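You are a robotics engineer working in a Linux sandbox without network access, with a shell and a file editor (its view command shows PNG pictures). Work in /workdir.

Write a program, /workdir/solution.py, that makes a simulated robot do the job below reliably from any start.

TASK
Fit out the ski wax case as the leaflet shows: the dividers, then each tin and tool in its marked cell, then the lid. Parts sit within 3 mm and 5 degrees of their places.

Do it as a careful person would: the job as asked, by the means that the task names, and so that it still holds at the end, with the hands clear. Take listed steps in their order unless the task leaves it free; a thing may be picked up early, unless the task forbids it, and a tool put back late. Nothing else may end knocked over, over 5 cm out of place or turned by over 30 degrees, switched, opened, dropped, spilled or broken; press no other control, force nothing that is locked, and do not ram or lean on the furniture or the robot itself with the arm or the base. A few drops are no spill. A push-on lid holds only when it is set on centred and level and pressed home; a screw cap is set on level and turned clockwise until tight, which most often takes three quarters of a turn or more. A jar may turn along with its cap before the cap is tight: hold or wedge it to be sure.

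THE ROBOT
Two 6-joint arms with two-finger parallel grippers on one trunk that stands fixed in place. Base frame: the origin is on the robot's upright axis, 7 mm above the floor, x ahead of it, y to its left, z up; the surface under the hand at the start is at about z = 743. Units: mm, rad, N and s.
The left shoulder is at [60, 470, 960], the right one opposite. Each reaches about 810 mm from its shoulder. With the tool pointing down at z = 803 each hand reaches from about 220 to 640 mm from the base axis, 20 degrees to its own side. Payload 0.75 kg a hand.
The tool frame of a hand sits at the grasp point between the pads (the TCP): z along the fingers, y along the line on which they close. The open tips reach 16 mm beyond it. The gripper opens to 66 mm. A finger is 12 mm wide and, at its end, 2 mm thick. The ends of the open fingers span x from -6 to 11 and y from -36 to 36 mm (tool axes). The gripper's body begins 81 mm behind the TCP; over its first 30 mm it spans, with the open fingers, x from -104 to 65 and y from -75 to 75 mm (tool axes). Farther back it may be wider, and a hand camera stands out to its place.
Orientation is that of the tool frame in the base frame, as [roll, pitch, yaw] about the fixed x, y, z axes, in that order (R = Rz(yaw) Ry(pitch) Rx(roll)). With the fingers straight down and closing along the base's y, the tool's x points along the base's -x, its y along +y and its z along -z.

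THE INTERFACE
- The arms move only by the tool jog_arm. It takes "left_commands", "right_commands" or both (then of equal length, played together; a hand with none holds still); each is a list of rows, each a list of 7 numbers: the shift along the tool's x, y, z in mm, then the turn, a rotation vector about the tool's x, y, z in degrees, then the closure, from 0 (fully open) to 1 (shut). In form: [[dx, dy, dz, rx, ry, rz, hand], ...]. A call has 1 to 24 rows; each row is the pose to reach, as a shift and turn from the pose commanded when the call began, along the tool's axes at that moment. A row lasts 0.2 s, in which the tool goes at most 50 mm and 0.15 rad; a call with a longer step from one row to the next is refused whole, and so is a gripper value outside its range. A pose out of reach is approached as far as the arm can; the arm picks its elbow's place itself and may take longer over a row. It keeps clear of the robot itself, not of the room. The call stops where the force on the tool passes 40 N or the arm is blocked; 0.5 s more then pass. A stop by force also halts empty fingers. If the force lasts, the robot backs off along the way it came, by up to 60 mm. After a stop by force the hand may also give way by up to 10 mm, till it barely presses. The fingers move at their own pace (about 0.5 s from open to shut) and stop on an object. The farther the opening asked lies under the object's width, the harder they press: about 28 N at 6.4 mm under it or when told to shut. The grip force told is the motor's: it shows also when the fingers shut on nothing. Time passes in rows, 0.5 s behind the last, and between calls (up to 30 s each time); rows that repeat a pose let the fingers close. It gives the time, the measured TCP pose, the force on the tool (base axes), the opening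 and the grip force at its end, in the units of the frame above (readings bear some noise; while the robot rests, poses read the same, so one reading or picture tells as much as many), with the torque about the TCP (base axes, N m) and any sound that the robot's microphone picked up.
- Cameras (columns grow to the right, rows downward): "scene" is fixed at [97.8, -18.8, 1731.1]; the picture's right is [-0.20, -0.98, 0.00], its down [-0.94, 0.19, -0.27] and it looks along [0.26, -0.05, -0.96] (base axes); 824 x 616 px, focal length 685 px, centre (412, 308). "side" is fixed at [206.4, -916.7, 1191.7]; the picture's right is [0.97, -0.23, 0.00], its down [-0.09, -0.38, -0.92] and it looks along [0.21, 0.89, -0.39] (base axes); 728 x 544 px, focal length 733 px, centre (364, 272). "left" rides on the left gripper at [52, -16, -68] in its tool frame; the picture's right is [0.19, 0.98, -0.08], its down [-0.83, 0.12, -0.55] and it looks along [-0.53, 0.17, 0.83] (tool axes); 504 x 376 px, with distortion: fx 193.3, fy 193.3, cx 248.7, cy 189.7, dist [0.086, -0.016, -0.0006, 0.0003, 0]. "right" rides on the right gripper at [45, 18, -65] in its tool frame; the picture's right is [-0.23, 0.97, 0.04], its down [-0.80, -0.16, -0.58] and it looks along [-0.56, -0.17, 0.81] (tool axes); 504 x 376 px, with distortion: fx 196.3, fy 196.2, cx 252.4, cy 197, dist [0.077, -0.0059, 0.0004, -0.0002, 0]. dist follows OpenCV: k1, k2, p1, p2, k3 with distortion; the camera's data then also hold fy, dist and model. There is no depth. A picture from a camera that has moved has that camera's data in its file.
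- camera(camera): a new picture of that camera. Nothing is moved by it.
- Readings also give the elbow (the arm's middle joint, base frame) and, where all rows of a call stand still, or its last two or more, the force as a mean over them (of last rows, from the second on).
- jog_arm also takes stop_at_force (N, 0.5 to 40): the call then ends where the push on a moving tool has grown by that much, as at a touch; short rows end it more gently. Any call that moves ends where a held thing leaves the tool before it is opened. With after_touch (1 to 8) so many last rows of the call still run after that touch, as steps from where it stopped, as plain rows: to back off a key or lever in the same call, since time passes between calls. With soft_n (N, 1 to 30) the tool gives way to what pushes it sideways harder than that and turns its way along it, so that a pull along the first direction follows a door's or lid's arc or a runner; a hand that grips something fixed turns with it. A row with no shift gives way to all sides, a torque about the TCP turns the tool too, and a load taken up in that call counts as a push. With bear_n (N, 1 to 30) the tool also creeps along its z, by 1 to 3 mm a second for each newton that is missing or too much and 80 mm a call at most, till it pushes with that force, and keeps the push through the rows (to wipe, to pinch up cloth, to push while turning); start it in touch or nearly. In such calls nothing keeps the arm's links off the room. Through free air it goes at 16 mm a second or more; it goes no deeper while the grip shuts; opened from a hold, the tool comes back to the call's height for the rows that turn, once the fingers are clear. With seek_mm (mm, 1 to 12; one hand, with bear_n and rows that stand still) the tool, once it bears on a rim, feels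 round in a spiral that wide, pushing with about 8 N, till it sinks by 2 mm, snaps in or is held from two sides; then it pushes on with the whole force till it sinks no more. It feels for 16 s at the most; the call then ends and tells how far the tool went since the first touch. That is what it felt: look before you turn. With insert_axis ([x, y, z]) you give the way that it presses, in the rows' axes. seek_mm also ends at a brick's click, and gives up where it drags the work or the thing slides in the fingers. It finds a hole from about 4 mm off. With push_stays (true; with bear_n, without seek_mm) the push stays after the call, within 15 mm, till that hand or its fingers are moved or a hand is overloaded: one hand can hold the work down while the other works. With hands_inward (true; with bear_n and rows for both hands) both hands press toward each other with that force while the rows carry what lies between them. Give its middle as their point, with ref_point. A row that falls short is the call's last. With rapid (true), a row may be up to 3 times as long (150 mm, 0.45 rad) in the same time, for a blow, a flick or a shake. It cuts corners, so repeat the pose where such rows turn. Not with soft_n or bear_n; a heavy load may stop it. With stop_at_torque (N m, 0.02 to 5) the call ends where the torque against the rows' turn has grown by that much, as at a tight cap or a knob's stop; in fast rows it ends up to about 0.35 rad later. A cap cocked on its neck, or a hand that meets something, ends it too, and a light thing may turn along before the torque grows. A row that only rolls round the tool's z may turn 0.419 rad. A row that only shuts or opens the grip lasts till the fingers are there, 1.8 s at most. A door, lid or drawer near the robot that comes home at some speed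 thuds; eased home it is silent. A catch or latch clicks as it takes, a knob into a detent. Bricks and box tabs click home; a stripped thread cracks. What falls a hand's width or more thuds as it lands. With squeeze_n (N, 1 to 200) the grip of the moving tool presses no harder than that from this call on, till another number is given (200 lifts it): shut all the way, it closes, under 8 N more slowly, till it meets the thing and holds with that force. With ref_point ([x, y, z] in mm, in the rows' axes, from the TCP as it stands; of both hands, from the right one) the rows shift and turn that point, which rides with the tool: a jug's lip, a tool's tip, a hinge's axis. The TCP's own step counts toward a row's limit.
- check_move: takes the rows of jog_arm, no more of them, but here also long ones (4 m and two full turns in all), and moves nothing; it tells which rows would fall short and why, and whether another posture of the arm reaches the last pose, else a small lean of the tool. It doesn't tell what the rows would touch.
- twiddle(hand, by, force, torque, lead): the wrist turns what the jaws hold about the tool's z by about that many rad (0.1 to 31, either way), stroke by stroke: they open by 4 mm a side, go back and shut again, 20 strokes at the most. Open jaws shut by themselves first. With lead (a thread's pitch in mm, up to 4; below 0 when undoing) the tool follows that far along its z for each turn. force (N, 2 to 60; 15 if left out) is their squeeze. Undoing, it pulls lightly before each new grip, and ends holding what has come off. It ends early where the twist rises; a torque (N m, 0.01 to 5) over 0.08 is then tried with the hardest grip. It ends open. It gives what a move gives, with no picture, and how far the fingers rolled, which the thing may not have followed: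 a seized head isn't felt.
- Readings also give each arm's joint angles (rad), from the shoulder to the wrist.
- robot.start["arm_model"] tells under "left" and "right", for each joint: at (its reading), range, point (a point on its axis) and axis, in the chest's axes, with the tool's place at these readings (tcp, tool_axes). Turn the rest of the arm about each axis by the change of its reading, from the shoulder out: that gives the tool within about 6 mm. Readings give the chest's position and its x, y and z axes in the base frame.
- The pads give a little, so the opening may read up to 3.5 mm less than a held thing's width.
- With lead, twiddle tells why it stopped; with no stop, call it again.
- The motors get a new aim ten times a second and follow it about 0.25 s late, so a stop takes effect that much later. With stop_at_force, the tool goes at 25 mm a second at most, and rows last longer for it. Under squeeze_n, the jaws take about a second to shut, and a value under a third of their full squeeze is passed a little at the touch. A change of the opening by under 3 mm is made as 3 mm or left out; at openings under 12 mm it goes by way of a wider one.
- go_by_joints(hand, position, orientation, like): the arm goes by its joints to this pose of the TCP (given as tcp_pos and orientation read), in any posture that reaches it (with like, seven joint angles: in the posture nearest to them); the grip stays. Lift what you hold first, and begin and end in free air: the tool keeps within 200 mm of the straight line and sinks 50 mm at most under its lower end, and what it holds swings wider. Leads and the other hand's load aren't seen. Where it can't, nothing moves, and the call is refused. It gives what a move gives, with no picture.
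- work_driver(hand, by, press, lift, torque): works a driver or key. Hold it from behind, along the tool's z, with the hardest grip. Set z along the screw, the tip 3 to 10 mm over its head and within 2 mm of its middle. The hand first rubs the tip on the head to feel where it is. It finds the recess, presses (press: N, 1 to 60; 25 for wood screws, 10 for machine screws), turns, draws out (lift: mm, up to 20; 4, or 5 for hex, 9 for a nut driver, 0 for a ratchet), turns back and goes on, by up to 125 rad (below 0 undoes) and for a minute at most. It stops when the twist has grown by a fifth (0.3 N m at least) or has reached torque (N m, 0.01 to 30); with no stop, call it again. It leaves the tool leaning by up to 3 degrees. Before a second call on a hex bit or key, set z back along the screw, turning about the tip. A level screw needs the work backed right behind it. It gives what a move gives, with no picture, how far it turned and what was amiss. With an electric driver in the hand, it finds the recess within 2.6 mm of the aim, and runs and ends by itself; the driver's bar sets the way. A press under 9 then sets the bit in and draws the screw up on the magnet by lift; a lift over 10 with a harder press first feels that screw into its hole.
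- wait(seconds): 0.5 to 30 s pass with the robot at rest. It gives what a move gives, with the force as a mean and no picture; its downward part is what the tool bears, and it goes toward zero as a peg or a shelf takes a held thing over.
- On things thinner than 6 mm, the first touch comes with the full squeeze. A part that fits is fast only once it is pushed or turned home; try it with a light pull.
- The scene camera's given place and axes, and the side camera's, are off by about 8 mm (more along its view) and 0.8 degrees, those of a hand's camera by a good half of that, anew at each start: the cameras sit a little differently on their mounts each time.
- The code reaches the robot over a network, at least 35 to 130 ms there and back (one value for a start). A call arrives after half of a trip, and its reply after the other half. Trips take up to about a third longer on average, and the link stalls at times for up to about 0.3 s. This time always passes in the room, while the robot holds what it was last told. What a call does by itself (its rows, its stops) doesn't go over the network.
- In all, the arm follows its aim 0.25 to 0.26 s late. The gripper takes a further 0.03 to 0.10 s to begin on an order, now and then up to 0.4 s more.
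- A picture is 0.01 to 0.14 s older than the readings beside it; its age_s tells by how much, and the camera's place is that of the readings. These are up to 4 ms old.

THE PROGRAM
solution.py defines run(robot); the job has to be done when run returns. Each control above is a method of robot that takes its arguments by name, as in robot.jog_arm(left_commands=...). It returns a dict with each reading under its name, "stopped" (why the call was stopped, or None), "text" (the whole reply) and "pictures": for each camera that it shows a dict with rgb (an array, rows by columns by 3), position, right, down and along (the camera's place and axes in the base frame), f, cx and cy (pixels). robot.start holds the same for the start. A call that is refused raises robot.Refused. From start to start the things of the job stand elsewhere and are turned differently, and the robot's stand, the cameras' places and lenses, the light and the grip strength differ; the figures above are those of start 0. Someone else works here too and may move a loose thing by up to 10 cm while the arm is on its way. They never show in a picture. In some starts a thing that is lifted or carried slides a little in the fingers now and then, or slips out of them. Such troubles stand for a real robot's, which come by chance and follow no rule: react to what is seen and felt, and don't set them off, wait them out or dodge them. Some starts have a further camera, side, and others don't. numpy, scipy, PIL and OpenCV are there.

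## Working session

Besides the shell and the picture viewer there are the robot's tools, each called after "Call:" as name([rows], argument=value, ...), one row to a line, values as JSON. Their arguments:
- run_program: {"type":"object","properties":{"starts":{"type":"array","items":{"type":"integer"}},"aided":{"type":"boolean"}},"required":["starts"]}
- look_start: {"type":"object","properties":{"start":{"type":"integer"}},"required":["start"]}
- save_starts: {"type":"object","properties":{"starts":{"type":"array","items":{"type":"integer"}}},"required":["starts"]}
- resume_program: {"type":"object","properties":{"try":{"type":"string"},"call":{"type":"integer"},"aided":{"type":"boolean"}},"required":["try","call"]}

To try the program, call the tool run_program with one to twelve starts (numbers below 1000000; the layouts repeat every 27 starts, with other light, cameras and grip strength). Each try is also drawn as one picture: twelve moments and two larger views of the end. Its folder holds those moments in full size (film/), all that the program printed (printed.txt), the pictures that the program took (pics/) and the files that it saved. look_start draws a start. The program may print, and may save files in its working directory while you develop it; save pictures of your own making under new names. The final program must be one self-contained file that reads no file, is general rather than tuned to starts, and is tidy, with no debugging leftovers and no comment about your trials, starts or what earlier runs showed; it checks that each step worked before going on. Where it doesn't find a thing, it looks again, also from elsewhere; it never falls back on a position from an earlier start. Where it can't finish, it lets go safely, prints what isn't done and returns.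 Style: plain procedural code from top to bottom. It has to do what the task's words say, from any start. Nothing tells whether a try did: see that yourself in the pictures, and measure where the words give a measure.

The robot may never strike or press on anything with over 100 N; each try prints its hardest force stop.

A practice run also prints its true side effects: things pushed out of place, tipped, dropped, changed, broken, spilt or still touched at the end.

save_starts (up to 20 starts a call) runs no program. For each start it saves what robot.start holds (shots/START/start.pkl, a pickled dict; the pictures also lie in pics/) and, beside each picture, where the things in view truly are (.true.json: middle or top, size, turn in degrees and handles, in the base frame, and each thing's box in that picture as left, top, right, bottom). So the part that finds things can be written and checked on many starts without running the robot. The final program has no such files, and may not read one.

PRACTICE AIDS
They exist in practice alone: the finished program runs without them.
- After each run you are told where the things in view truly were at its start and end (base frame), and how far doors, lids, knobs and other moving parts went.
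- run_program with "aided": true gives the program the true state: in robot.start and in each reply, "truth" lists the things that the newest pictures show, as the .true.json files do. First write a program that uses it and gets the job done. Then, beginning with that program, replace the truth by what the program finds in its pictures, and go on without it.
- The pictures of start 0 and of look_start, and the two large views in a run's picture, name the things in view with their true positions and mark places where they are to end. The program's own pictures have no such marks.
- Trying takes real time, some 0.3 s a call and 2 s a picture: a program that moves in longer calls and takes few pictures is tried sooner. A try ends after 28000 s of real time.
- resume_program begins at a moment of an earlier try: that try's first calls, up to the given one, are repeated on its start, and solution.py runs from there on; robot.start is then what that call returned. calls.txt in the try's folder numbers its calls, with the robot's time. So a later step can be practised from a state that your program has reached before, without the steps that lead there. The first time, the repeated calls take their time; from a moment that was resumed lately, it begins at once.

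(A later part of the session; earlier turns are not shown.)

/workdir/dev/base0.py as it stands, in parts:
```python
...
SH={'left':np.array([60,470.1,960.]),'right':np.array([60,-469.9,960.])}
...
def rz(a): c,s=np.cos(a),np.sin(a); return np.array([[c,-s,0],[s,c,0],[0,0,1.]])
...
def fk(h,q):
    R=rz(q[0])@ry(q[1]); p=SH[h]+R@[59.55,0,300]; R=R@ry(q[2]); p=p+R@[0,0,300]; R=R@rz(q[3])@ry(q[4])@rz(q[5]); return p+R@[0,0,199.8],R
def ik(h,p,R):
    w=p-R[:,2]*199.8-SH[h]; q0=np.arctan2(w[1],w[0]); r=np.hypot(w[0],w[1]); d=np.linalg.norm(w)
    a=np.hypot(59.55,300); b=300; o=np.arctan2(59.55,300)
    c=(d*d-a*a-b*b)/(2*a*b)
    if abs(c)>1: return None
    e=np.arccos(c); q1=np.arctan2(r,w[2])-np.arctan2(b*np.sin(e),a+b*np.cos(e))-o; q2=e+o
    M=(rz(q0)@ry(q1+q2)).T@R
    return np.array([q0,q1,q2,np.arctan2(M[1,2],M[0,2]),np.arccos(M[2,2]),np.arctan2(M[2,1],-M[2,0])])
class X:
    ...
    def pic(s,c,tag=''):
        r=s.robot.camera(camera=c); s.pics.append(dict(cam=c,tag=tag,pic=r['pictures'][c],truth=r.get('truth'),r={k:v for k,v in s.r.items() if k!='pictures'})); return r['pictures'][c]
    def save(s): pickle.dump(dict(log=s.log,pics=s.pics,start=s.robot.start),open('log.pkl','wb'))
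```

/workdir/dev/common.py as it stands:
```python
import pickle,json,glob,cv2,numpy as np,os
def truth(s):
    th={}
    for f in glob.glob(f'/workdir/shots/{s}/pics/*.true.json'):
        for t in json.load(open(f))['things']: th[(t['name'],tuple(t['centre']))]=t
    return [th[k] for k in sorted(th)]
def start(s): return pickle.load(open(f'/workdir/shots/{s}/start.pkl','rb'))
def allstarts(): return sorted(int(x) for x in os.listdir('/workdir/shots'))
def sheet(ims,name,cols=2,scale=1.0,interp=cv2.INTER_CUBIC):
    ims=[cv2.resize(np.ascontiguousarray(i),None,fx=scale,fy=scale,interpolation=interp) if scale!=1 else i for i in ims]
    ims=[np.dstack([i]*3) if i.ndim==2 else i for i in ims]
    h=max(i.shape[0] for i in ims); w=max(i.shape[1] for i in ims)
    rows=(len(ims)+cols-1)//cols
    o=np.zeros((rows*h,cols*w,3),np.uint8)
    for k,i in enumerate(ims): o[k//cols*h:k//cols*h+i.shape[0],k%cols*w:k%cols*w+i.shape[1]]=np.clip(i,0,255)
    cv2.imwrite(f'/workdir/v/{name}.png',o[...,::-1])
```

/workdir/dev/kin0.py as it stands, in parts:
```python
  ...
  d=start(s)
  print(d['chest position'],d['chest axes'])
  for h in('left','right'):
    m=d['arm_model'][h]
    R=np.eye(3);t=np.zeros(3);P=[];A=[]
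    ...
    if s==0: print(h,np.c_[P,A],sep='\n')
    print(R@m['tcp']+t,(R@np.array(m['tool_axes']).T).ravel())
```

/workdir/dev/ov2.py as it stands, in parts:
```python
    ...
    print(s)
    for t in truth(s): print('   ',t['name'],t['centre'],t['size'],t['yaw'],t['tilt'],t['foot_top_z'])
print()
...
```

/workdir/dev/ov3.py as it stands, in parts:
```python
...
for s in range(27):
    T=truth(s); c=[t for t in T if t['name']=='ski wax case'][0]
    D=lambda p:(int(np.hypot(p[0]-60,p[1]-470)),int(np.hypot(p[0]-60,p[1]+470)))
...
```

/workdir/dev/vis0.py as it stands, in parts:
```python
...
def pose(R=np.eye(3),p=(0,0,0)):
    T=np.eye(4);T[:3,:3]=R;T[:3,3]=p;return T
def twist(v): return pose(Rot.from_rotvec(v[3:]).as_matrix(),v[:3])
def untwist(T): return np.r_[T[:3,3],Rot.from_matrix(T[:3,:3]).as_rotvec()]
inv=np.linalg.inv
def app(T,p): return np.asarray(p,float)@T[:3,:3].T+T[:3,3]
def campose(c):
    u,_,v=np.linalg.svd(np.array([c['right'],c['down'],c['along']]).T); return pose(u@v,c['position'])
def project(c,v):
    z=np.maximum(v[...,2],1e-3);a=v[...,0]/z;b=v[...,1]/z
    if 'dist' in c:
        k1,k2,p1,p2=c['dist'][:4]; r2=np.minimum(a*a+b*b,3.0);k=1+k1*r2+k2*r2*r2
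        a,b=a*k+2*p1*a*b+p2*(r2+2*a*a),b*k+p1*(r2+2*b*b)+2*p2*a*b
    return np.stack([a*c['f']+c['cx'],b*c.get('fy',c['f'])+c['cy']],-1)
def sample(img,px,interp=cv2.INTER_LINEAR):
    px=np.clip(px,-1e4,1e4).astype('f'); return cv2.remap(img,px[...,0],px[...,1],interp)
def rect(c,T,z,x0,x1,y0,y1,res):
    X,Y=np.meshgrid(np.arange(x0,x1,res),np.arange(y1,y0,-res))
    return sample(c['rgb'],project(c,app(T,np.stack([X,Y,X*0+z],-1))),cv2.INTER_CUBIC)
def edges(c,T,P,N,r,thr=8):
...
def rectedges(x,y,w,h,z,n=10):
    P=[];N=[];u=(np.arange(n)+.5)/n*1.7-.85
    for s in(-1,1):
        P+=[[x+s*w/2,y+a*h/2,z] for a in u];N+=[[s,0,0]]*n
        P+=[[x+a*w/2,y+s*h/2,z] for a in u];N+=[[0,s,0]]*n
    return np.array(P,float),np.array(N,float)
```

```bash
cd /workdir/dev; cat > cal1.py <<'E'
from common import *
from vis0 import *
from base0 import ik,fk,rz,D
from scipy.optimize import least_squares
np.set_printoptions(suppress=True,precision=2,linewidth=200)
LAB=[(x,y*45,w,h) for x,w,h in((-64.4,26,20),(-19.4,26,20),(45.1,58,16)) for y in(-1,0,1)]
COL=[(70,110,200),(90,180,110),(200,200,200),(200,190,40),(230,90,90),(170,100,210)]+[(190,180,150)]*3
E=[rectedges(*a,6) for a in LAB];P=np.vstack([e[0] for e in E]);N=np.vstack([e[1] for e in E])
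tm=np.zeros((130,170,3),'u1');tm[:]=(110,75,50)
for (x,y,w,h),c in zip(LAB,COL): tm[int(65-y-h/2):int(65-y+h/2),int(85+x-w/2):int(85+x+w/2)]=c
tm=cv2.resize(tm,None,fx=.5,fy=.5,interpolation=cv2.INTER_AREA)
def loadpics(run,h):
    o=[]
    for f in sorted(glob.glob(f'../runs/{run}/pics/*_{h}.json'))[1:]:
        c={k:np.array(v) if isinstance(v,list) else v for k,v in json.load(open(f)).items()};c['rgb']=cv2.imread(f[:-4]+'png')[...,::-1].copy();c['cx']-=.4;c['cy']-=.4;o.append(c)
    return o
def fitcase(c,T0,M):
    cc=dict(c);cc['rgb']=cv2.GaussianBlur(np.where(M[...,None]>0,np.array([110,75,50],'u1'),c['rgb']),(0,0),1)
    best=(-1,)
    for a in np.arange(-9,10,3)*D:
        r=rect(cc,T0@pose(rz(a)),6,-125,125,-105,105,2);r[r.max(2)==0]=(110,75,50)
        _,v,_,l=cv2.minMaxLoc(cv2.matchTemplate(r,tm,cv2.TM_CCOEFF_NORMED))
        if v>best[0]:best=(v,T0@pose(rz(a))@pose(p=[l[0]*2-40,40-l[1]*2,0]))
    T=best[1]
    for r in(8,6,4,3,2,2):
        q,n,ok,_,_=edges(c,T,P,N,r,12); ok&=~sample(M,q[None],cv2.INTER_NEAREST)[0].astype(bool)
        if ok.sum()<130: return
        f=lambda x:np.r_[((project(c,app(T@twist(x),P[ok]))-q[ok])*n[ok]).sum(1)+.25,x/[3,3,1,.02,.02,.02]*r/20]
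        s=least_squares(f,np.zeros(6),loss='cauchy',f_scale=r/5,x_scale=[1,1,1,.01,.01,.01]);T=T@twist(s.x)
    if np.percentile(abs(s.fun),75)<.35: return T
if __name__=='__main__':
  out={}
  for s in (2,11,12,19,9,22):
    tr={t['name']:t for t in truth(s)};k=tr['green project board']['size'][0]/713*.988
    t=tr['ski wax case'];C=pose(rz(t['yaw']*D),t['centre'][:2]+[t['foot_top_z'][0]]);S=np.diag([k,k,k,1]);st=start(s)
    for h in('left','right'):
        V=loadpics(f'007_start{s}',h);m=st['arm_model'][h]
        Mt=inv(pose(np.array(m['tool_axes']).T,np.array(m['tcp'])+st['chest position']))@campose(st['pictures'][h])
        g=np.sort([v['rgb'].max(2) for v in V[:16]],0)[-4]; M=cv2.dilate((g<75).astype('u1'),np.ones((11,11),'u1'))
        o=[]
        for c in V[:16]:
            T=fitcase(c,inv(campose(c))@C@S,M)
            if T is not None: o.append((campose(c)@inv(Mt),T@inv(S)))
        out[s,h]=(C,Mt,o);print(s,h,len(o),np.mean([Rot.from_matrix((C@inv(T)@inv(Mt)@inv(H))[:3,:3]).as_rotvec()/D for H,T in o],0),np.std([Rot.from_matrix((C@inv(T)@inv(Mt)@inv(H))[:3,:3]).as_rotvec()/D for H,T in o],0),np.mean([(C@inv(T)@inv(Mt)-H)[:3,3] for H,T in o],0))
  pickle.dump(out,open('cal1.pkl','wb'))
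E
python3 cal1.py
cat > cal2.py <<'E'
from common import *
from vis0 import *
from base0 import *
from scipy.optimize import least_squares
out=pickle.load(open('cal1.pkl','rb'))
def chain(h,q):
    R=np.eye(3);p=SH[h].copy();A=[];P=[]
    for f,a,off in zip((rz,ry,ry,rz,ry,rz),q,([0,0,0],[59.55,0,300],[0,0,300],[0,0,0],[0,0,0],[0,0,199.8])):
        A.append(R[:,2 if f is rz else 1]);P.append(p);R=R@f(a);p=p+R@off
    return np.array(A),np.array(P),pose(R,p)
def grav(h,q):
    A,P,H=chain(h,q);M=[(1,(P[1]+P[2])/2,.9),(2,(P[2]+P[3])/2,.8),(5,P[3]+H[:3,2]*85,.85)]
    return np.array([sum(m*np.cross(c-P[j],[0,0,-.00981])@A[j] for k,c,m in M if j<=k) for j in range(6)])
names=dict(bt=(0,3,10),br=(3,6,.03),dq=(6,12,.05),fl=(12,18,.01),ct=(18,21,5),cr=(21,24,.02),sc=(24,25,.02),bl=(25,31,.01))
def model(h,q,g,x,Mt,sg):
    p,R=fk(h,q+x[6:12]+x[12:18]*g+x[25:31]*sg);B=pose(p=SH[h]);return B@twist(x[:6])@inv(B)@pose(R,p)@pose(p=x[18:21])@Mt@twist(np.r_[0,0,0,Mt[:3,:3].T@x[21:24]])
if __name__=='__main__':
 for use in (['bt','dq','ct','cr','sc'],['bt','br','dq','ct','cr','sc'],['bt','br','dq','fl','ct','cr','sc'],['bt','br','dq','fl','ct','cr','sc','bl']):
  print(use)
  for (s,h),(C,Mt,o) in out.items():
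    sig=np.zeros(31)
    for n in use: a,b,v=names[n];sig[a:b]=v
    Q=[ik(h,H[:3,3],H[:3,:3]) for H,_ in o];G=[grav(h,q) for q in Q];SGN=[np.sign(Q[i]-Q[i-1]) for i in range(len(Q))]
    def f(u):
        return np.r_[np.concatenate([untwist(inv(model(h,q,g,u*sig,Mt,sg)@inv(Mt))@C@inv(T)@inv(Mt))/[.3,.3,.3,.002,.002,.002] for q,g,sg,(H,T) in zip(Q,G,SGN,o)]),u]
    r=least_squares(f,np.zeros(31),max_nfev=6);x=r.x*sig;e=r.fun[:-31].reshape(-1,6)
    print(s,h[0],'rms %.2f mm %.2f deg'%(e[:,:3].std()*.3,e[:,3:].std()*.002/D),*([] if len(use)<7 else [x[25:]/D] if len(use)==8 else [x[:3].round(0),(x[3:6]/D).round(1),(x[6:12]/D).round(1),(x[13:17]/D).round(1),x[18:21].round(1),(x[21:24]/D).round(1),x[24].round(3)]))
E
time python3 cal2.py
```

```text
2 left 14 [-1.45  0.48  0.05] [0.29 0.48 0.37] [-0.59 -1.43  6.67]
2 right 15 [ 1.77  1.02 -5.02] [1.02 0.71 0.28] [-1.31 -0.81  4.86]
11 left 15 [ 0.07  0.61 -1.16] [1.3  0.63 1.1 ] [-3.21  2.46  4.05]
11 right 10 [-0.61 -0.94  0.61] [0.6  0.68 0.62] [-2.94  0.15  5.21]
12 left 14 [ 1.18 -2.62 -1.04] [1.13 0.85 1.22] [-2.27 -6.55 -0.96]
12 right 15 [ 2.82 -0.94  1.38] [0.59 1.52 1.54] [-7.28  3.78  1.69]
19 left 16 [-1.13  0.84 -1.27] [0.67 0.94 0.57] [-3.29 -1.54  0.98]
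19 right 14 [-0.63  0.22 -0.49] [0.46 0.43 0.46] [ 0.69  0.5  -1.84]
9 left 15 [0.81 0.97 2.41] [0.53 1.2  0.6 ] [-0.25  2.22  2.62]
9 right 9 [ 4.02  3.74 -6.06] [0.53 0.27 0.46] [ 0.41 -1.97  4.22]
22 left 16 [ 0.2  -2.19 -4.71] [0.34 0.49 0.27] [-2.51 -4.17  6.65]
22 right 15 [-2.65 -1.95  0.61] [0.63 0.63 1.47] [-0.96 -0.03  3.69]
['bt', 'dq', 'ct', 'cr', 'sc']
2 l rms 0.45 mm 0.13 deg
2 r rms 0.28 mm 0.07 deg
11 l rms 2.27 mm 0.66 deg
11 r rms 0.17 mm 0.07 deg
12 l rms 0.55 mm 0.16 deg
12 r rms 0.60 mm 0.11 deg
19 l rms 0.29 mm 0.08 deg
19 r rms 0.20 mm 0.08 deg
9 l rms 0.22 mm 0.11 deg
9 r rms 0.23 mm 0.05 deg
22 l rms 0.20 mm 0.07 deg
22 r rms 1.04 mm 0.20 deg
['bt', 'br', 'dq', 'ct', 'cr', 'sc']
2 l rms 0.21 mm 0.07 deg
2 r rms 0.16 mm 0.04 deg
11 l rms 2.21 mm 0.65 deg
11 r rms 0.15 mm 0.06 deg
12 l rms 0.52 mm 0.14 deg
12 r rms 0.60 mm 0.11 deg
19 l rms 0.24 mm 0.07 deg
19 r rms 0.15 mm 0.05 deg
9 l rms 0.22 mm 0.11 deg
9 r rms 0.21 mm 0.04 deg
22 l rms 0.17 mm 0.05 deg
22 r rms 1.02 mm 0.18 deg
['bt', 'br', 'dq', 'fl', 'ct', 'cr', 'sc']
2 l rms 0.20 mm 0.07 deg [-1.  1.  0.] [-0.2  0.4  0. ] [ 0.1 -0.2 -0.8 -0.9 -0.8  0.5] [-0.   0.2  0.1 -0.2] [-0.8  2.6 -3.6] [ 0.2 -0.1 -0. ] 0.0
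2 r rms 0.16 mm 0.04 deg [-5.  0. -1.] [-0.   0.3 -0.2] [-0.4 -0.5  0.   0.9 -1.1  3.7] [ 0.   0.  -0.2 -0. ] [ 4.1 -0.3 -4.5] [-0.4  0.2  0.7] 0.0
11 l rms 1.61 mm 0.48 deg [ 1. -2. -4.] [2.4 1.6 0.1] [ 0.2 -1.7 -3.8 -2.3 -0.3  2.6] [-0.3  1.2 -0.9  2.4] [ 3.6 -0.7 -6.5] [ 0.1 -0.1  0.4] 0.0
11 r rms 0.14 mm 0.06 deg [ 5. -2.  0.] [0.  0.1 0.3] [ 0.8  0.   0.1 -2.  -0.2  1.2] [-0.   0.   0.2  0.1] [ 3.6 -0.5 -6.5] [0.1 0.  0.3] 0.0
12 l rms 0.51 mm 0.14 deg [-1. -1.  1.] [ 0.4  0.  -0.4] [-1.   0.2  0.3  3.7 -0.1 -1.6] [ 0.  -0.2 -0.1  0.1] [ 3.1 -0.3  0.4] [ 0.1  0.1 -0.3] 0.0
12 r rms 0.52 mm 0.09 deg [-7. -5.  1.] [ 0.9 -0.7  0. ] [ 0.1  0.6 -0.2  2.3 -3.7 -2.3] [0.  0.2 1.4 0.1] [-0.5 -2.8  1.2] [ 0.1 -0.2 -0.2] 0.0
19 l rms 0.24 mm 0.07 deg [-4.  2.  1.] [0.1 0.2 0.1] [ 0.3 -0.1 -0.3 -1.7 -1.   2. ] [-0.   0.   0.   0.2] [-0.3 -1.8  0.3] [0.1 0.  0.4] 0.0
19 r rms 0.15 mm 0.05 deg [1. 0. 0.] [-0.1  0.3  0.1] [ 0.2  0.1 -0.8 -0.8  1.1  0.9] [-0.   0.1  0.1  0.1] [ 1.1 -2.9  2.7] [-0.1 -0.2  0.3] 0.0
9 l rms 0.20 mm 0.10 deg [ 1. -2.  3.] [-0.4 -0.5  0.1] [ 0.2  1.2 -0.5  0.4  1.2 -2.3] [-0.   0.1  0.6  0.3] [ 2.2  0.1 -1.7] [ 0.3 -0.  -0.4] 0.0
9 r rms 0.18 mm 0.04 deg [-2. -4.  0.] [ 0.6 -0.5 -0.3] [-0.8  1.2 -1.3  3.8 -1.3  4.3] [-0.   0.3  0.1  0.1] [-1.   5.3 -4.5] [-0.2  0.1  0.4] 0.0
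22 l rms 0.17 mm 0.05 deg [-0.  1.  2.] [ 0.3  0.3 -0.2] [-0.5 -0.1 -0.   1.4 -1.1  3.2] [-0.   0.   0.2  0. ] [-4.1 -0.5 -4.6] [ 0.1 -0.1  0.6] 0.0
22 r rms 0.99 mm 0.17 deg [-0.  2. -1.] [-0.4  0.6  0.2] [ 0.6  0.3 -0.6 -3.9  1.7  1. ] [-0.1 -0.1 -0.2 -0.3] [-0.3 -1.  -4.9] [0.1 0.3 0.2] 0.0
['bt', 'br', 'dq', 'fl', 'ct', 'cr', 'sc', 'bl']
2 l rms 0.18 mm 0.06 deg [-0.02  0.02 -0.01 -0.02 -0.02  0.  ]
2 r rms 0.15 mm 0.04 deg [-0.   -0.02 -0.02  0.   -0.   -0.01]
11 l rms 1.47 mm 0.45 deg [-0.05 -0.03  0.18  0.04  0.24  0.01]
11 r rms 0.12 mm 0.06 deg [-0.01  0.01  0.03 -0.01  0.02 -0.04]
12 l rms 0.47 mm 0.14 deg [-0.02  0.02 -0.    0.07 -0.01 -0.02]
12 r rms 0.52 mm 0.09 deg [ 0.01  0.    0.    0.02  0.   -0.  ]
19 l rms 0.21 mm 0.07 deg [ 0.01  0.02  0.01 -0.01 -0.02 -0.01]
19 r rms 0.15 mm 0.05 deg [-0.   -0.   -0.01 -0.01 -0.01 -0.02]
9 l rms 0.20 mm 0.09 deg [-0.03  0.01  0.02 -0.05  0.01 -0.06]
9 r rms 0.15 mm 0.05 deg [-0.   -0.   -0.03 -0.03 -0.05 -0.01]
22 l rms 0.16 mm 0.05 deg [ 0.   -0.   -0.    0.    0.02 -0.01]
22 r rms 0.93 mm 0.19 deg [ 0.02  0.04  0.1   0.01  0.22 -0.01]
real	0m14.897s
user	0m15.017s
sys	0m0.052s
```

```bash
cd /workdir/dev; cat > cal3.py <<'E'
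from cal2 import *
np.set_printoptions(precision=1)
sig=np.zeros(31)
for n in names: a,b,v=names[n];sig[a:b]=v
X=[]
for (s,h),(C,Mt,o) in out.items():
    Q=[ik(h,H[:3,3],H[:3,:3]) for H,_ in o];G=[grav(h,q) for q in Q];SGN=[np.tanh(g/.05)*[0,0,0,1,1,0] for g in G]
    def f(u):
        return np.r_[np.concatenate([untwist(inv(model(h,q,g,u*sig,Mt,sg)@inv(Mt))@C@inv(T)@inv(Mt))/[.3,.3,.3,.002,.002,.002] for q,g,sg,(H,T) in zip(Q,G,SGN,o)]),u]
    r=least_squares(f,np.zeros(31),max_nfev=4);r=least_squares(f,r.x,max_nfev=15,loss='cauchy',f_scale=2);x=r.x*sig;e=r.fun[:-31].reshape(-1,6)
    print(s,h[0],np.linalg.norm(e[:,:3],axis=1)*.3,(x[28:30]/D).round(2),(x[13:17]/D).round(2));X.append(x)
    if (s,h) in((22,'right'),(11,'left')): print(np.array(Q).T[3:])
np.set_printoptions(precision=3);print(np.mean(X,0),np.std(X,0))
pickle.dump(dict(zip(out,X)),open('cal3.pkl','wb'))
E
python3 cal3.py; grep -c . ../runs/007_start11/calls.txt; awk '{d=$2-p; p=$2; if(d>6) print $1,d}' ../runs/007_start11/calls.txt ../runs/007_start22/calls.txt
```

```text
2 l [0.3 0.2 0.2 0.3 0.4 0.5 0.2 0.4 0.3 0.2 0.4 0.3 0.5 0.3] [0. 0.] [-0.   0.2  0.1 -0.2]
2 r [0.5 0.1 0.3 0.2 0.1 0.5 0.3 0.2 0.2 0.1 0.2 0.1 0.4 0.3 0.3] [-0. -0.] [ 0.   0.  -0.2  0. ]
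11 l [7.4 8.1 8.8 0.3 0.5 0.5 0.6 0.4 2.2 0.5 1.2 0.4 4.7 2.6 0.4] [0.1 1.1] [-0.2  0.4 -0.2  0.2]
[[-0.   1.1  0.8  2.   3.   3.  -0.1 -0.1 -1.2 -0.1 -0.1 -0.2 -0.1 -0.1 -0.3]
 [ 0.9  0.4  0.3  0.2  0.2  0.   0.1  0.   0.3  0.8  0.5  1.7  1.2  1.1  0.9]
 [ 0.8  2.6  3.1  0.2 -0.5 -1.1  2.1  2.  -1.7 -1.2 -2.3 -1.4 -2.9 -2.5 -2.4]]
11 r [0.2 0.2 0.1 0.2 0.3 0.3 0.2 0.3 0.4 0.1] [-0. -0.] [-0.   0.   0.2  0.2]
12 l [0.5 0.2 0.4 0.5 0.5 0.2 0.2 0.3 1.1 0.7 0.4 0.6 0.4 2.9] [ 0.1 -0. ] [ 0.  -0.2 -0.6  0.1]
12 r [1.  0.4 0.3 0.1 0.5 0.6 0.6 0.3 0.2 0.8 0.6 0.3 0.4 0.3 4.5] [0. 0.] [-0.   0.1  0.2  0. ]
19 l [0.3 0.3 0.2 0.3 0.3 0.4 0.5 0.3 0.4 0.3 0.4 0.7 0.8 0.3 0.4 0.3] [0. 0.] [-0.   0.  -0.1  0.1]
19 r [0.2 0.3 0.  0.3 0.1 0.1 0.4 0.3 0.3 0.2 0.3 0.2 0.3 0.2] [-0.  0.] [-0.   0.1  0.1 -0. ]
9 l [0.3 0.7 0.1 0.4 0.5 0.3 0.3 0.2 0.4 0.3 0.2 0.3 0.1 0.3 0.2] [0. 0.] [-0.   0.1  0.5  0.2]
9 r [0.2 0.4 0.4 0.2 0.3 0.3 0.2 0.4 0.3] [-0. -0.] [-0.   0.3  0.1  0.1]
22 l [0.1 0.1 0.4 0.3 0.2 0.3 0.2 0.3 0.3 0.2 0.2 0.3 0.4 0.2 0.6 0.1] [-0.  -0.1] [-0.   0.   0.2  0.1]
22 r [0.3 1.8 0.3 0.4 0.5 0.5 0.3 0.3 3.3 2.5 3.7 3.8 0.3 0.4 3.2] [ 0.2 -0.2] [-0.1 -0.2  0.3  0.2]
[[-0.  -0.3  0.4 -0.4 -0.4 -0.4 -0.3 -0.8 -0.2 -0.2 -0.  -0.   0.   0.   0. ]
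 [ 0.7  0.   0.9  0.4  0.4  0.4  0.3  0.5  1.9  2.   1.9  1.9  2.1  2.1  2.1]
 [-0.1  0.5  0.9  3.1  3.1  3.1  3.   2.5  2.2  2.2  3.1  3.1  2.8  2.8  2.8]]
[-1.204 -1.487  0.567  0.004  0.002  0.     0.     0.002 -0.004  0.001 -0.007  0.021 -0.    -0.001  0.001  0.001  0.002  0.     0.925 -0.232 -2.227  0.001  0.     0.003  0.    -0.     0.     0.
  0.001  0.001  0.   ] [3.335 3.241 1.8   0.007 0.006 0.004 0.01  0.016 0.008 0.041 0.022 0.039 0.    0.001 0.003 0.005 0.002 0.    2.422 2.103 2.755 0.003 0.003 0.005 0.    0.    0.    0.    0.001 0.006 0.   ]
126
```

```bash
cd /workdir/dev; cat > fin1.py <<'E'
from cal1 import *
out=pickle.load(open('cal1.pkl','rb'));XX=pickle.load(open('cal3.pkl','rb'))
views=[]
for (s,h),(C,Mt,o) in out.items():
    if (s,h) in((22,'right'),(11,'left')): continue
    x=XX[s,h];M=pose(p=x[18:21])@Mt@twist(np.r_[0,0,0,Mt[:3,:3].T@x[21:24]])
    V=loadpics(f'007_start{s}',h)
    c=dict(V[0]);c['rgb']=np.mean([v['rgb'] for v in V[:16]],0).astype('u1');views.append((s,h,M,66,c))
    for v,w in zip(V[17:21],(49.3,32.7,13.2,0)): views.append((s,h,M,w,v))
pickle.dump(views,open('fin.pkl','wb'))
ims=[]
for s,h,M,w,c in views[:30:5]:
    for sg in(-1,1):
        T=inv(M)@pose(np.array([[1,0,0],[0,0,1],[0,1,0.]]).T,[0,sg*w/2,0])
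        r=np.clip(rect(c,T,0,-15,25,-35,25,.15)*1.8,0,255).astype('u1')
        for a in range(-10,25,10): r[::4,int((a+15)/.15)]=(255,0,0)
        for a in range(-30,25,10): r[int((25-a)/.15),::4]=(255,0,0)
        ims.append(r)
sheet(ims,'a',6)
sheet([v[4]['rgb'] for v in views[5:10]]+[start(21)['pictures']['side']['rgb'][:188,380:632].repeat(2,0).repeat(2,1)],'b',3)
E
python3 fin1.py
```

```text
(no output)
```

View /workdir/v/a.png

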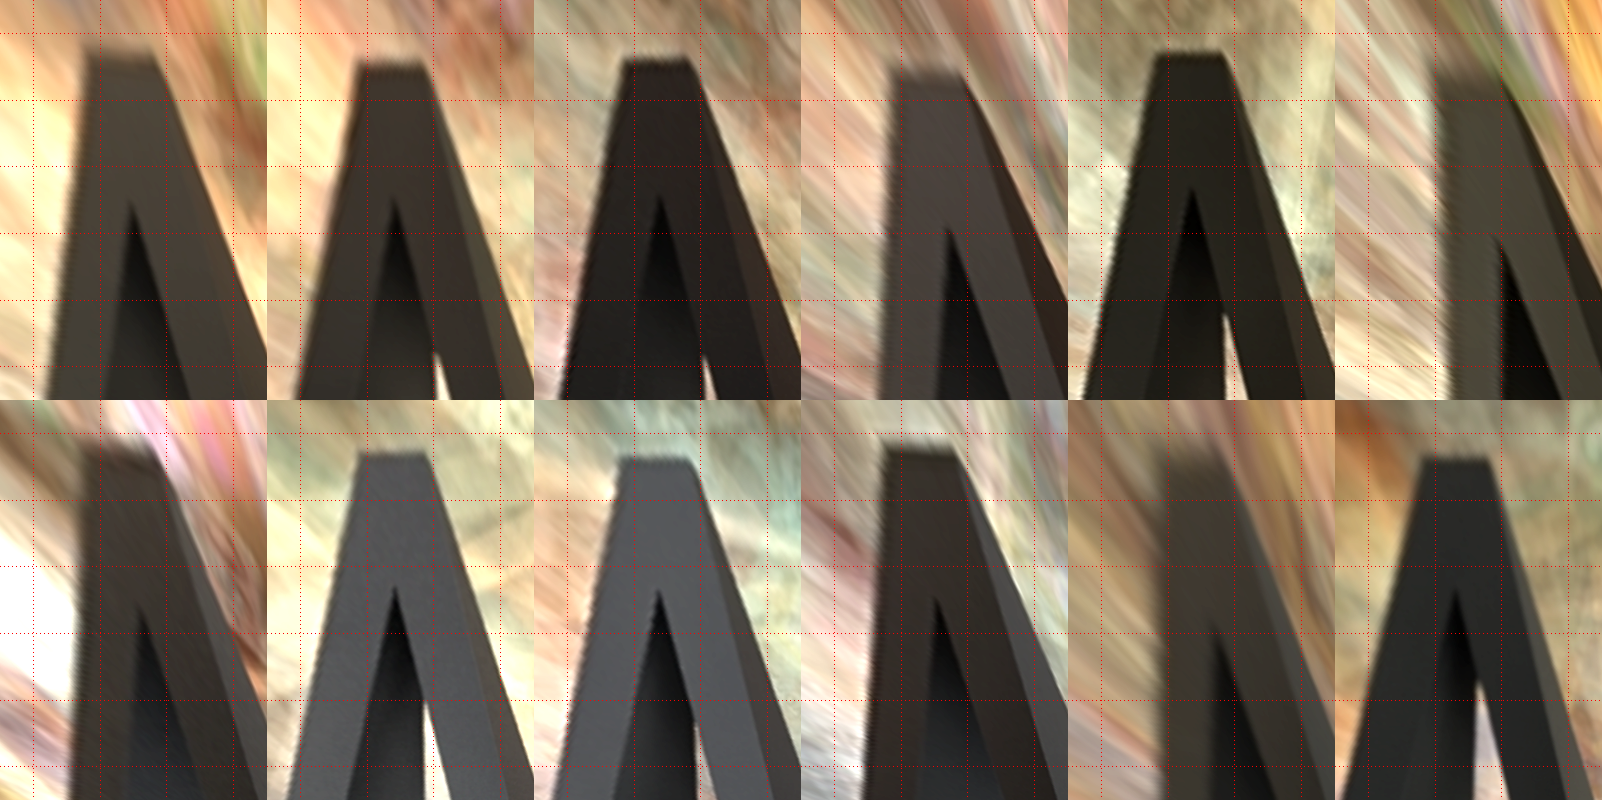

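View /workdir/v/b.png

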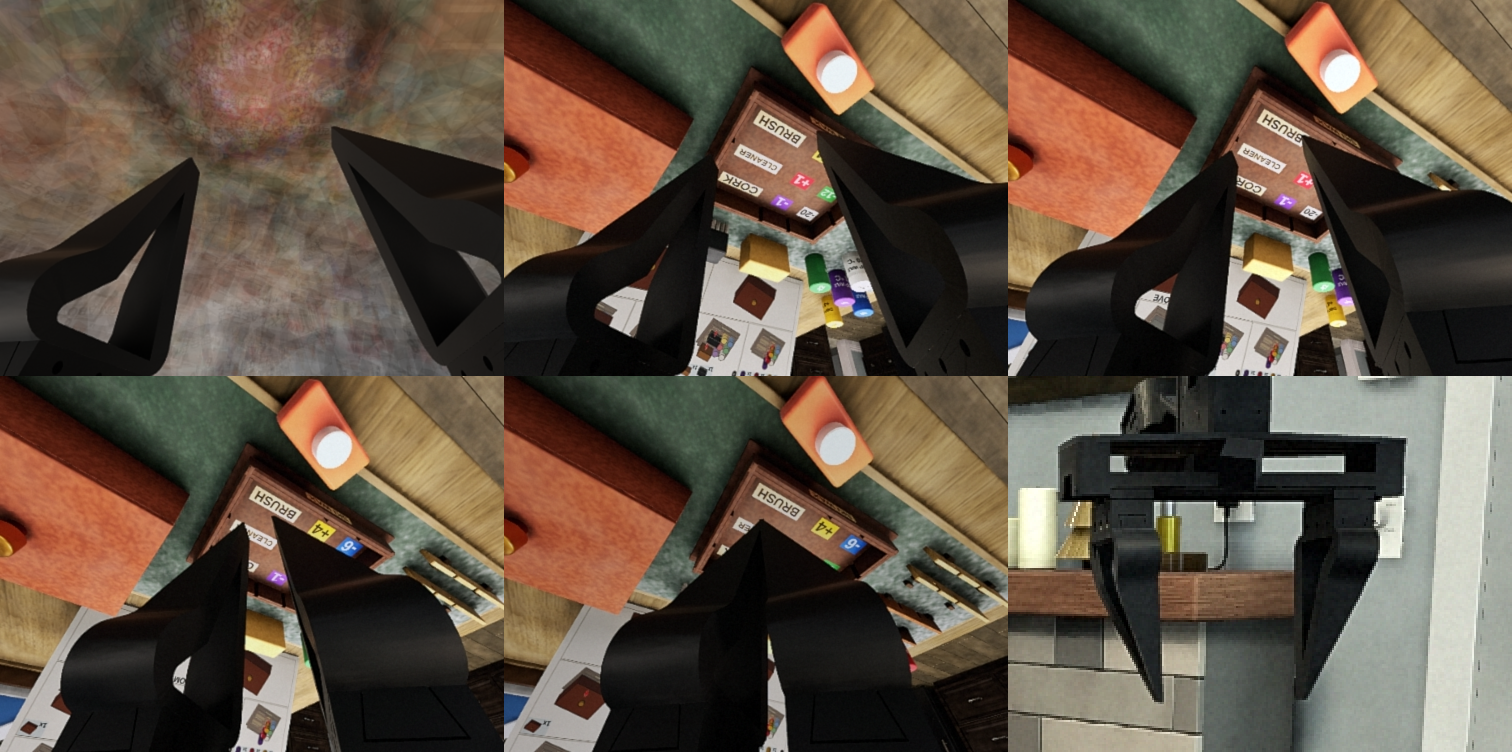

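Call:
save_starts(starts=[45,46,47,49,50,51,52,53,54,55,56,57,58,59,60,61,62,63,64,65])

```text
shots/45: start.pkl, pics/000_scene.true.json, pics/000_right.true.json, pics/000_left.true.json, pics/000_side.true.json
shots/46: start.pkl, pics/000_scene.true.json, pics/000_right.true.json, pics/000_left.true.json, pics/000_side.true.json
shots/47: start.pkl, pics/000_scene.true.json, pics/000_right.true.json, pics/000_left.true.json, pics/000_side.true.json
shots/49: start.pkl, pics/000_scene.true.json, pics/000_right.true.json, pics/000_left.true.json, pics/000_side.true.json
shots/50: start.pkl, pics/000_scene.true.json, pics/000_right.true.json, pics/000_left.true.json, pics/000_side.true.json
shots/51: start.pkl, pics/000_scene.true.json, pics/000_right.true.json, pics/000_left.true.json, pics/000_side.true.json
shots/52: start.pkl, pics/000_scene.true.json, pics/000_right.true.json, pics/000_left.true.json, pics/000_side.true.json
shots/53: start.pkl, pics/000_scene.true.json, pics/000_right.true.json, pics/000_left.true.json, pics/000_side.true.json
shots/54: start.pkl, pics/000_scene.true.json, pics/000_right.true.json, pics/000_left.true.json, pics/000_side.true.json
shots/55: start.pkl, pics/000_scene.true.json, pics/000_right.true.json, pics/000_left.true.json, pics/000_side.true.json
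shots/56: start.pkl, pics/000_scene.true.json, pics/000_right.true.json, pics/000_left.true.json, pics/000_side.true.json
shots/57: start.pkl, pics/000_scene.true.json, pics/000_right.true.json, pics/000_left.true.json, pics/000_side.true.json
shots/58: start.pkl, pics/000_scene.true.json, pics/000_right.true.json, pics/000_left.true.json, pics/000_side.true.json
shots/59: start.pkl, pics/000_scene.true.json, pics/000_right.true.json, pics/000_left.true.json, pics/000_side.true.json
shots/60: start.pkl, pics/000_scene.true.json, pics/000_right.true.json, pics/000_left.true.json, pics/000_side.true.json
shots/61: start.pkl, pics/000_scene.true.json, pics/000_right.true.json, pics/000_left.true.json, pics/000_side.true.json
shots/62: start.pkl, pics/000_scene.true.json, pics/000_right.true.json, pics/000_left.true.json, pics/000_side.true.json
shots/63: start.pkl, pics/000_scene.true.json, pics/000_right.true.json, pics/000_left.true.json, pics/000_side.true.json
shots/64: start.pkl, pics/000_scene.true.json, pics/000_right.true.json, pics/000_left.true.json, pics/000_side.true.json
shots/65: start.pkl, pics/000_scene.true.json, pics/000_right.true.json, pics/000_left.true.json, pics/000_side.true.json
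```

```bash
cd /workdir
cd dev; cat > col1.py <<'E'
from common import *
from vis0 import *
from base0 import rz,D,ik,fk,SH
from scipy.optimize import least_squares
import itertools
np.set_printoptions(suppress=True,precision=2,linewidth=200)
def corners(t):
    s=np.array(t['size'])/2
    if 'tin' in t['name']: a=np.arange(24)*np.pi/12;P=np.array([[s[0]*np.cos(b),s[0]*np.sin(b),z] for b in a for z in(-s[2],s[2])])
    else: P=np.array(list(itertools.product((-1,1),repeat=3)))*s
    return P@rz(t['yaw']*D).T+t['centre']
def truecam(s):
    c=start(s)['pictures']['scene'];T=[t for t in json.load(open(f'/workdir/shots/{s}/pics/000_scene.true.json'))['things'] if t['tilt']==0 and 'tin' not in t['name'] and min(t['box'])>1 and t['box'][2]<822 and t['box'][3]<614]
    def f(x):
        W=inv(campose(c)@twist(x));o=[]
        for t in T: p=project(c,app(W,corners(t)));o+=list(np.r_[p.min(0),p.max(0)]-t['box'])
        return np.r_[o,x/[8,8,12,.014,.014,.014]*.5]
    r=least_squares(f,np.zeros(6),x_scale=[1,1,1,.001,.001,.001],loss='soft_l1');return campose(c)@twist(r.x),r
def armmask(d,c,W):
    m=np.zeros(c['rgb'].shape[:2],'u1')
    for h in('left','right'):
        H=pose(Rot.from_euler('xyz',d[h+'_orientation']).as_matrix(),d[h+'_tcp_pos'])
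        for B in([(-50,70),(-78,78),(-130,-60)],[(-115,0),(-35,35),(-150,-70)],[(-55,55),(-55,55),(-260,-80)],[(-15,30),(-65,65),(-80,16)]):
            cv2.fillConvexPoly(m,cv2.convexHull(project(c,app(W@H,list(itertools.product(*B)))).astype('i')),1)
        a,b=project(c,app(W,[app(H,[0,0,-200]),d[h+'_elbow']])).astype(int);cv2.line(m,a,b,1,int(c['f']/7))
    return m
if __name__=='__main__':
  cams={};C={};X=[]
  for s in allstarts():
    d=start(s);c=d['pictures']['scene'];Tc,r=truecam(s);cams[s]=Tc;W=inv(Tc);m=armmask(d,c,W);X.append(np.r_[r.x,np.abs(r.fun).mean()])
    for t in truth(s):
        if t['tilt']>3: continue
        a,b,h=np.array(t['size'])/2;n=t['name'];u=np.linspace(-1,1,20);o=u*0
        F={n:np.c_[u*a*.9,o,o+h]}
        if 'tin' in n: F={n:np.c_[a*.8*np.cos(u*3),a*.8*np.sin(u*3),o+h]}
        if 'flask' in n: F={n:np.c_[np.sign(u)*a*.8,u*b*.5,o+h*.4],'cap':np.c_[u*5,o,o+h]}
        if 'lid' in n: F={n:np.c_[u*a*.8,o+b*.5,o+h*.55],'knob':np.c_[u*8,o,o+h]}
        if n=='ski wax case': F={'rim':np.c_[u*a*.8,np.sign(u)*b*.84,o+h],'floor':np.c_[u*a*.6,np.sign(u)*b*.27,o-h*.62]}
        if 'board' in n: F={'felt':np.c_[u*a*.8,o-b*.85,o],'brim':np.c_[u*a*.9,o-b+4,o]}
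        for k,P in F.items():
            px=project(c,app(W,P@rz(t['yaw']*D).T+t['centre']))[None]-.5
            ok=sample(1-m,px,cv2.INTER_NEAREST)[0]>0
            if ok.mean()>.7: C.setdefault(k,[]).append(np.median(sample(c['rgb'],px)[0][ok],0))
  pickle.dump(cams,open('cams.pkl','wb'));print(np.std(X,0)*[1,1,1,57,57,57,1],np.mean(X,0)[-1])
  for k,v in C.items():
    hsv=cv2.cvtColor(np.array(v,'f')[None]/255,cv2.COLOR_RGB2HSV)[0];hsv[:,0]=(hsv[:,0]+40)%360-40
    print('%-22s'%k,len(v),*[np.percentile(hsv[:,i]*(1,100,100)[i],[0,10,50,90,100]).round().astype(int) for i in range(3)])
  sheet([np.vstack([np.pad(np.array(v,'u1'),((0,70-len(v)),(0,0)))[None] for v in C.values()])],'a',1,16,cv2.INTER_NEAREST)
E
python3 col1.py
```

```text
Traceback (most recent call last):
  File "/workdir/dev/col1.py", line 30, in <module>
    d=start(s);c=d['pictures']['scene'];Tc,r=truecam(s);cams[s]=Tc;W=inv(Tc);m=armmask(d,c,W);X.append(np.r_[r.x,np.abs(r.fun).mean()])
                                             ~~~~~~~^^^
  File "/workdir/dev/col1.py", line 13, in truecam
    c=start(s)['pictures']['scene'];T=[t for t in json.load(open(f'/workdir/shots/{s}/pics/000_scene.true.json'))['things'] if t['tilt']==0 and 'tin' not in t['name'] and min(t['box'])>1 and t['box'][2]<822 and t['box'][3]<614]
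                                                                                                                                                                               ~^^^^^^^
KeyError: 'box'
```

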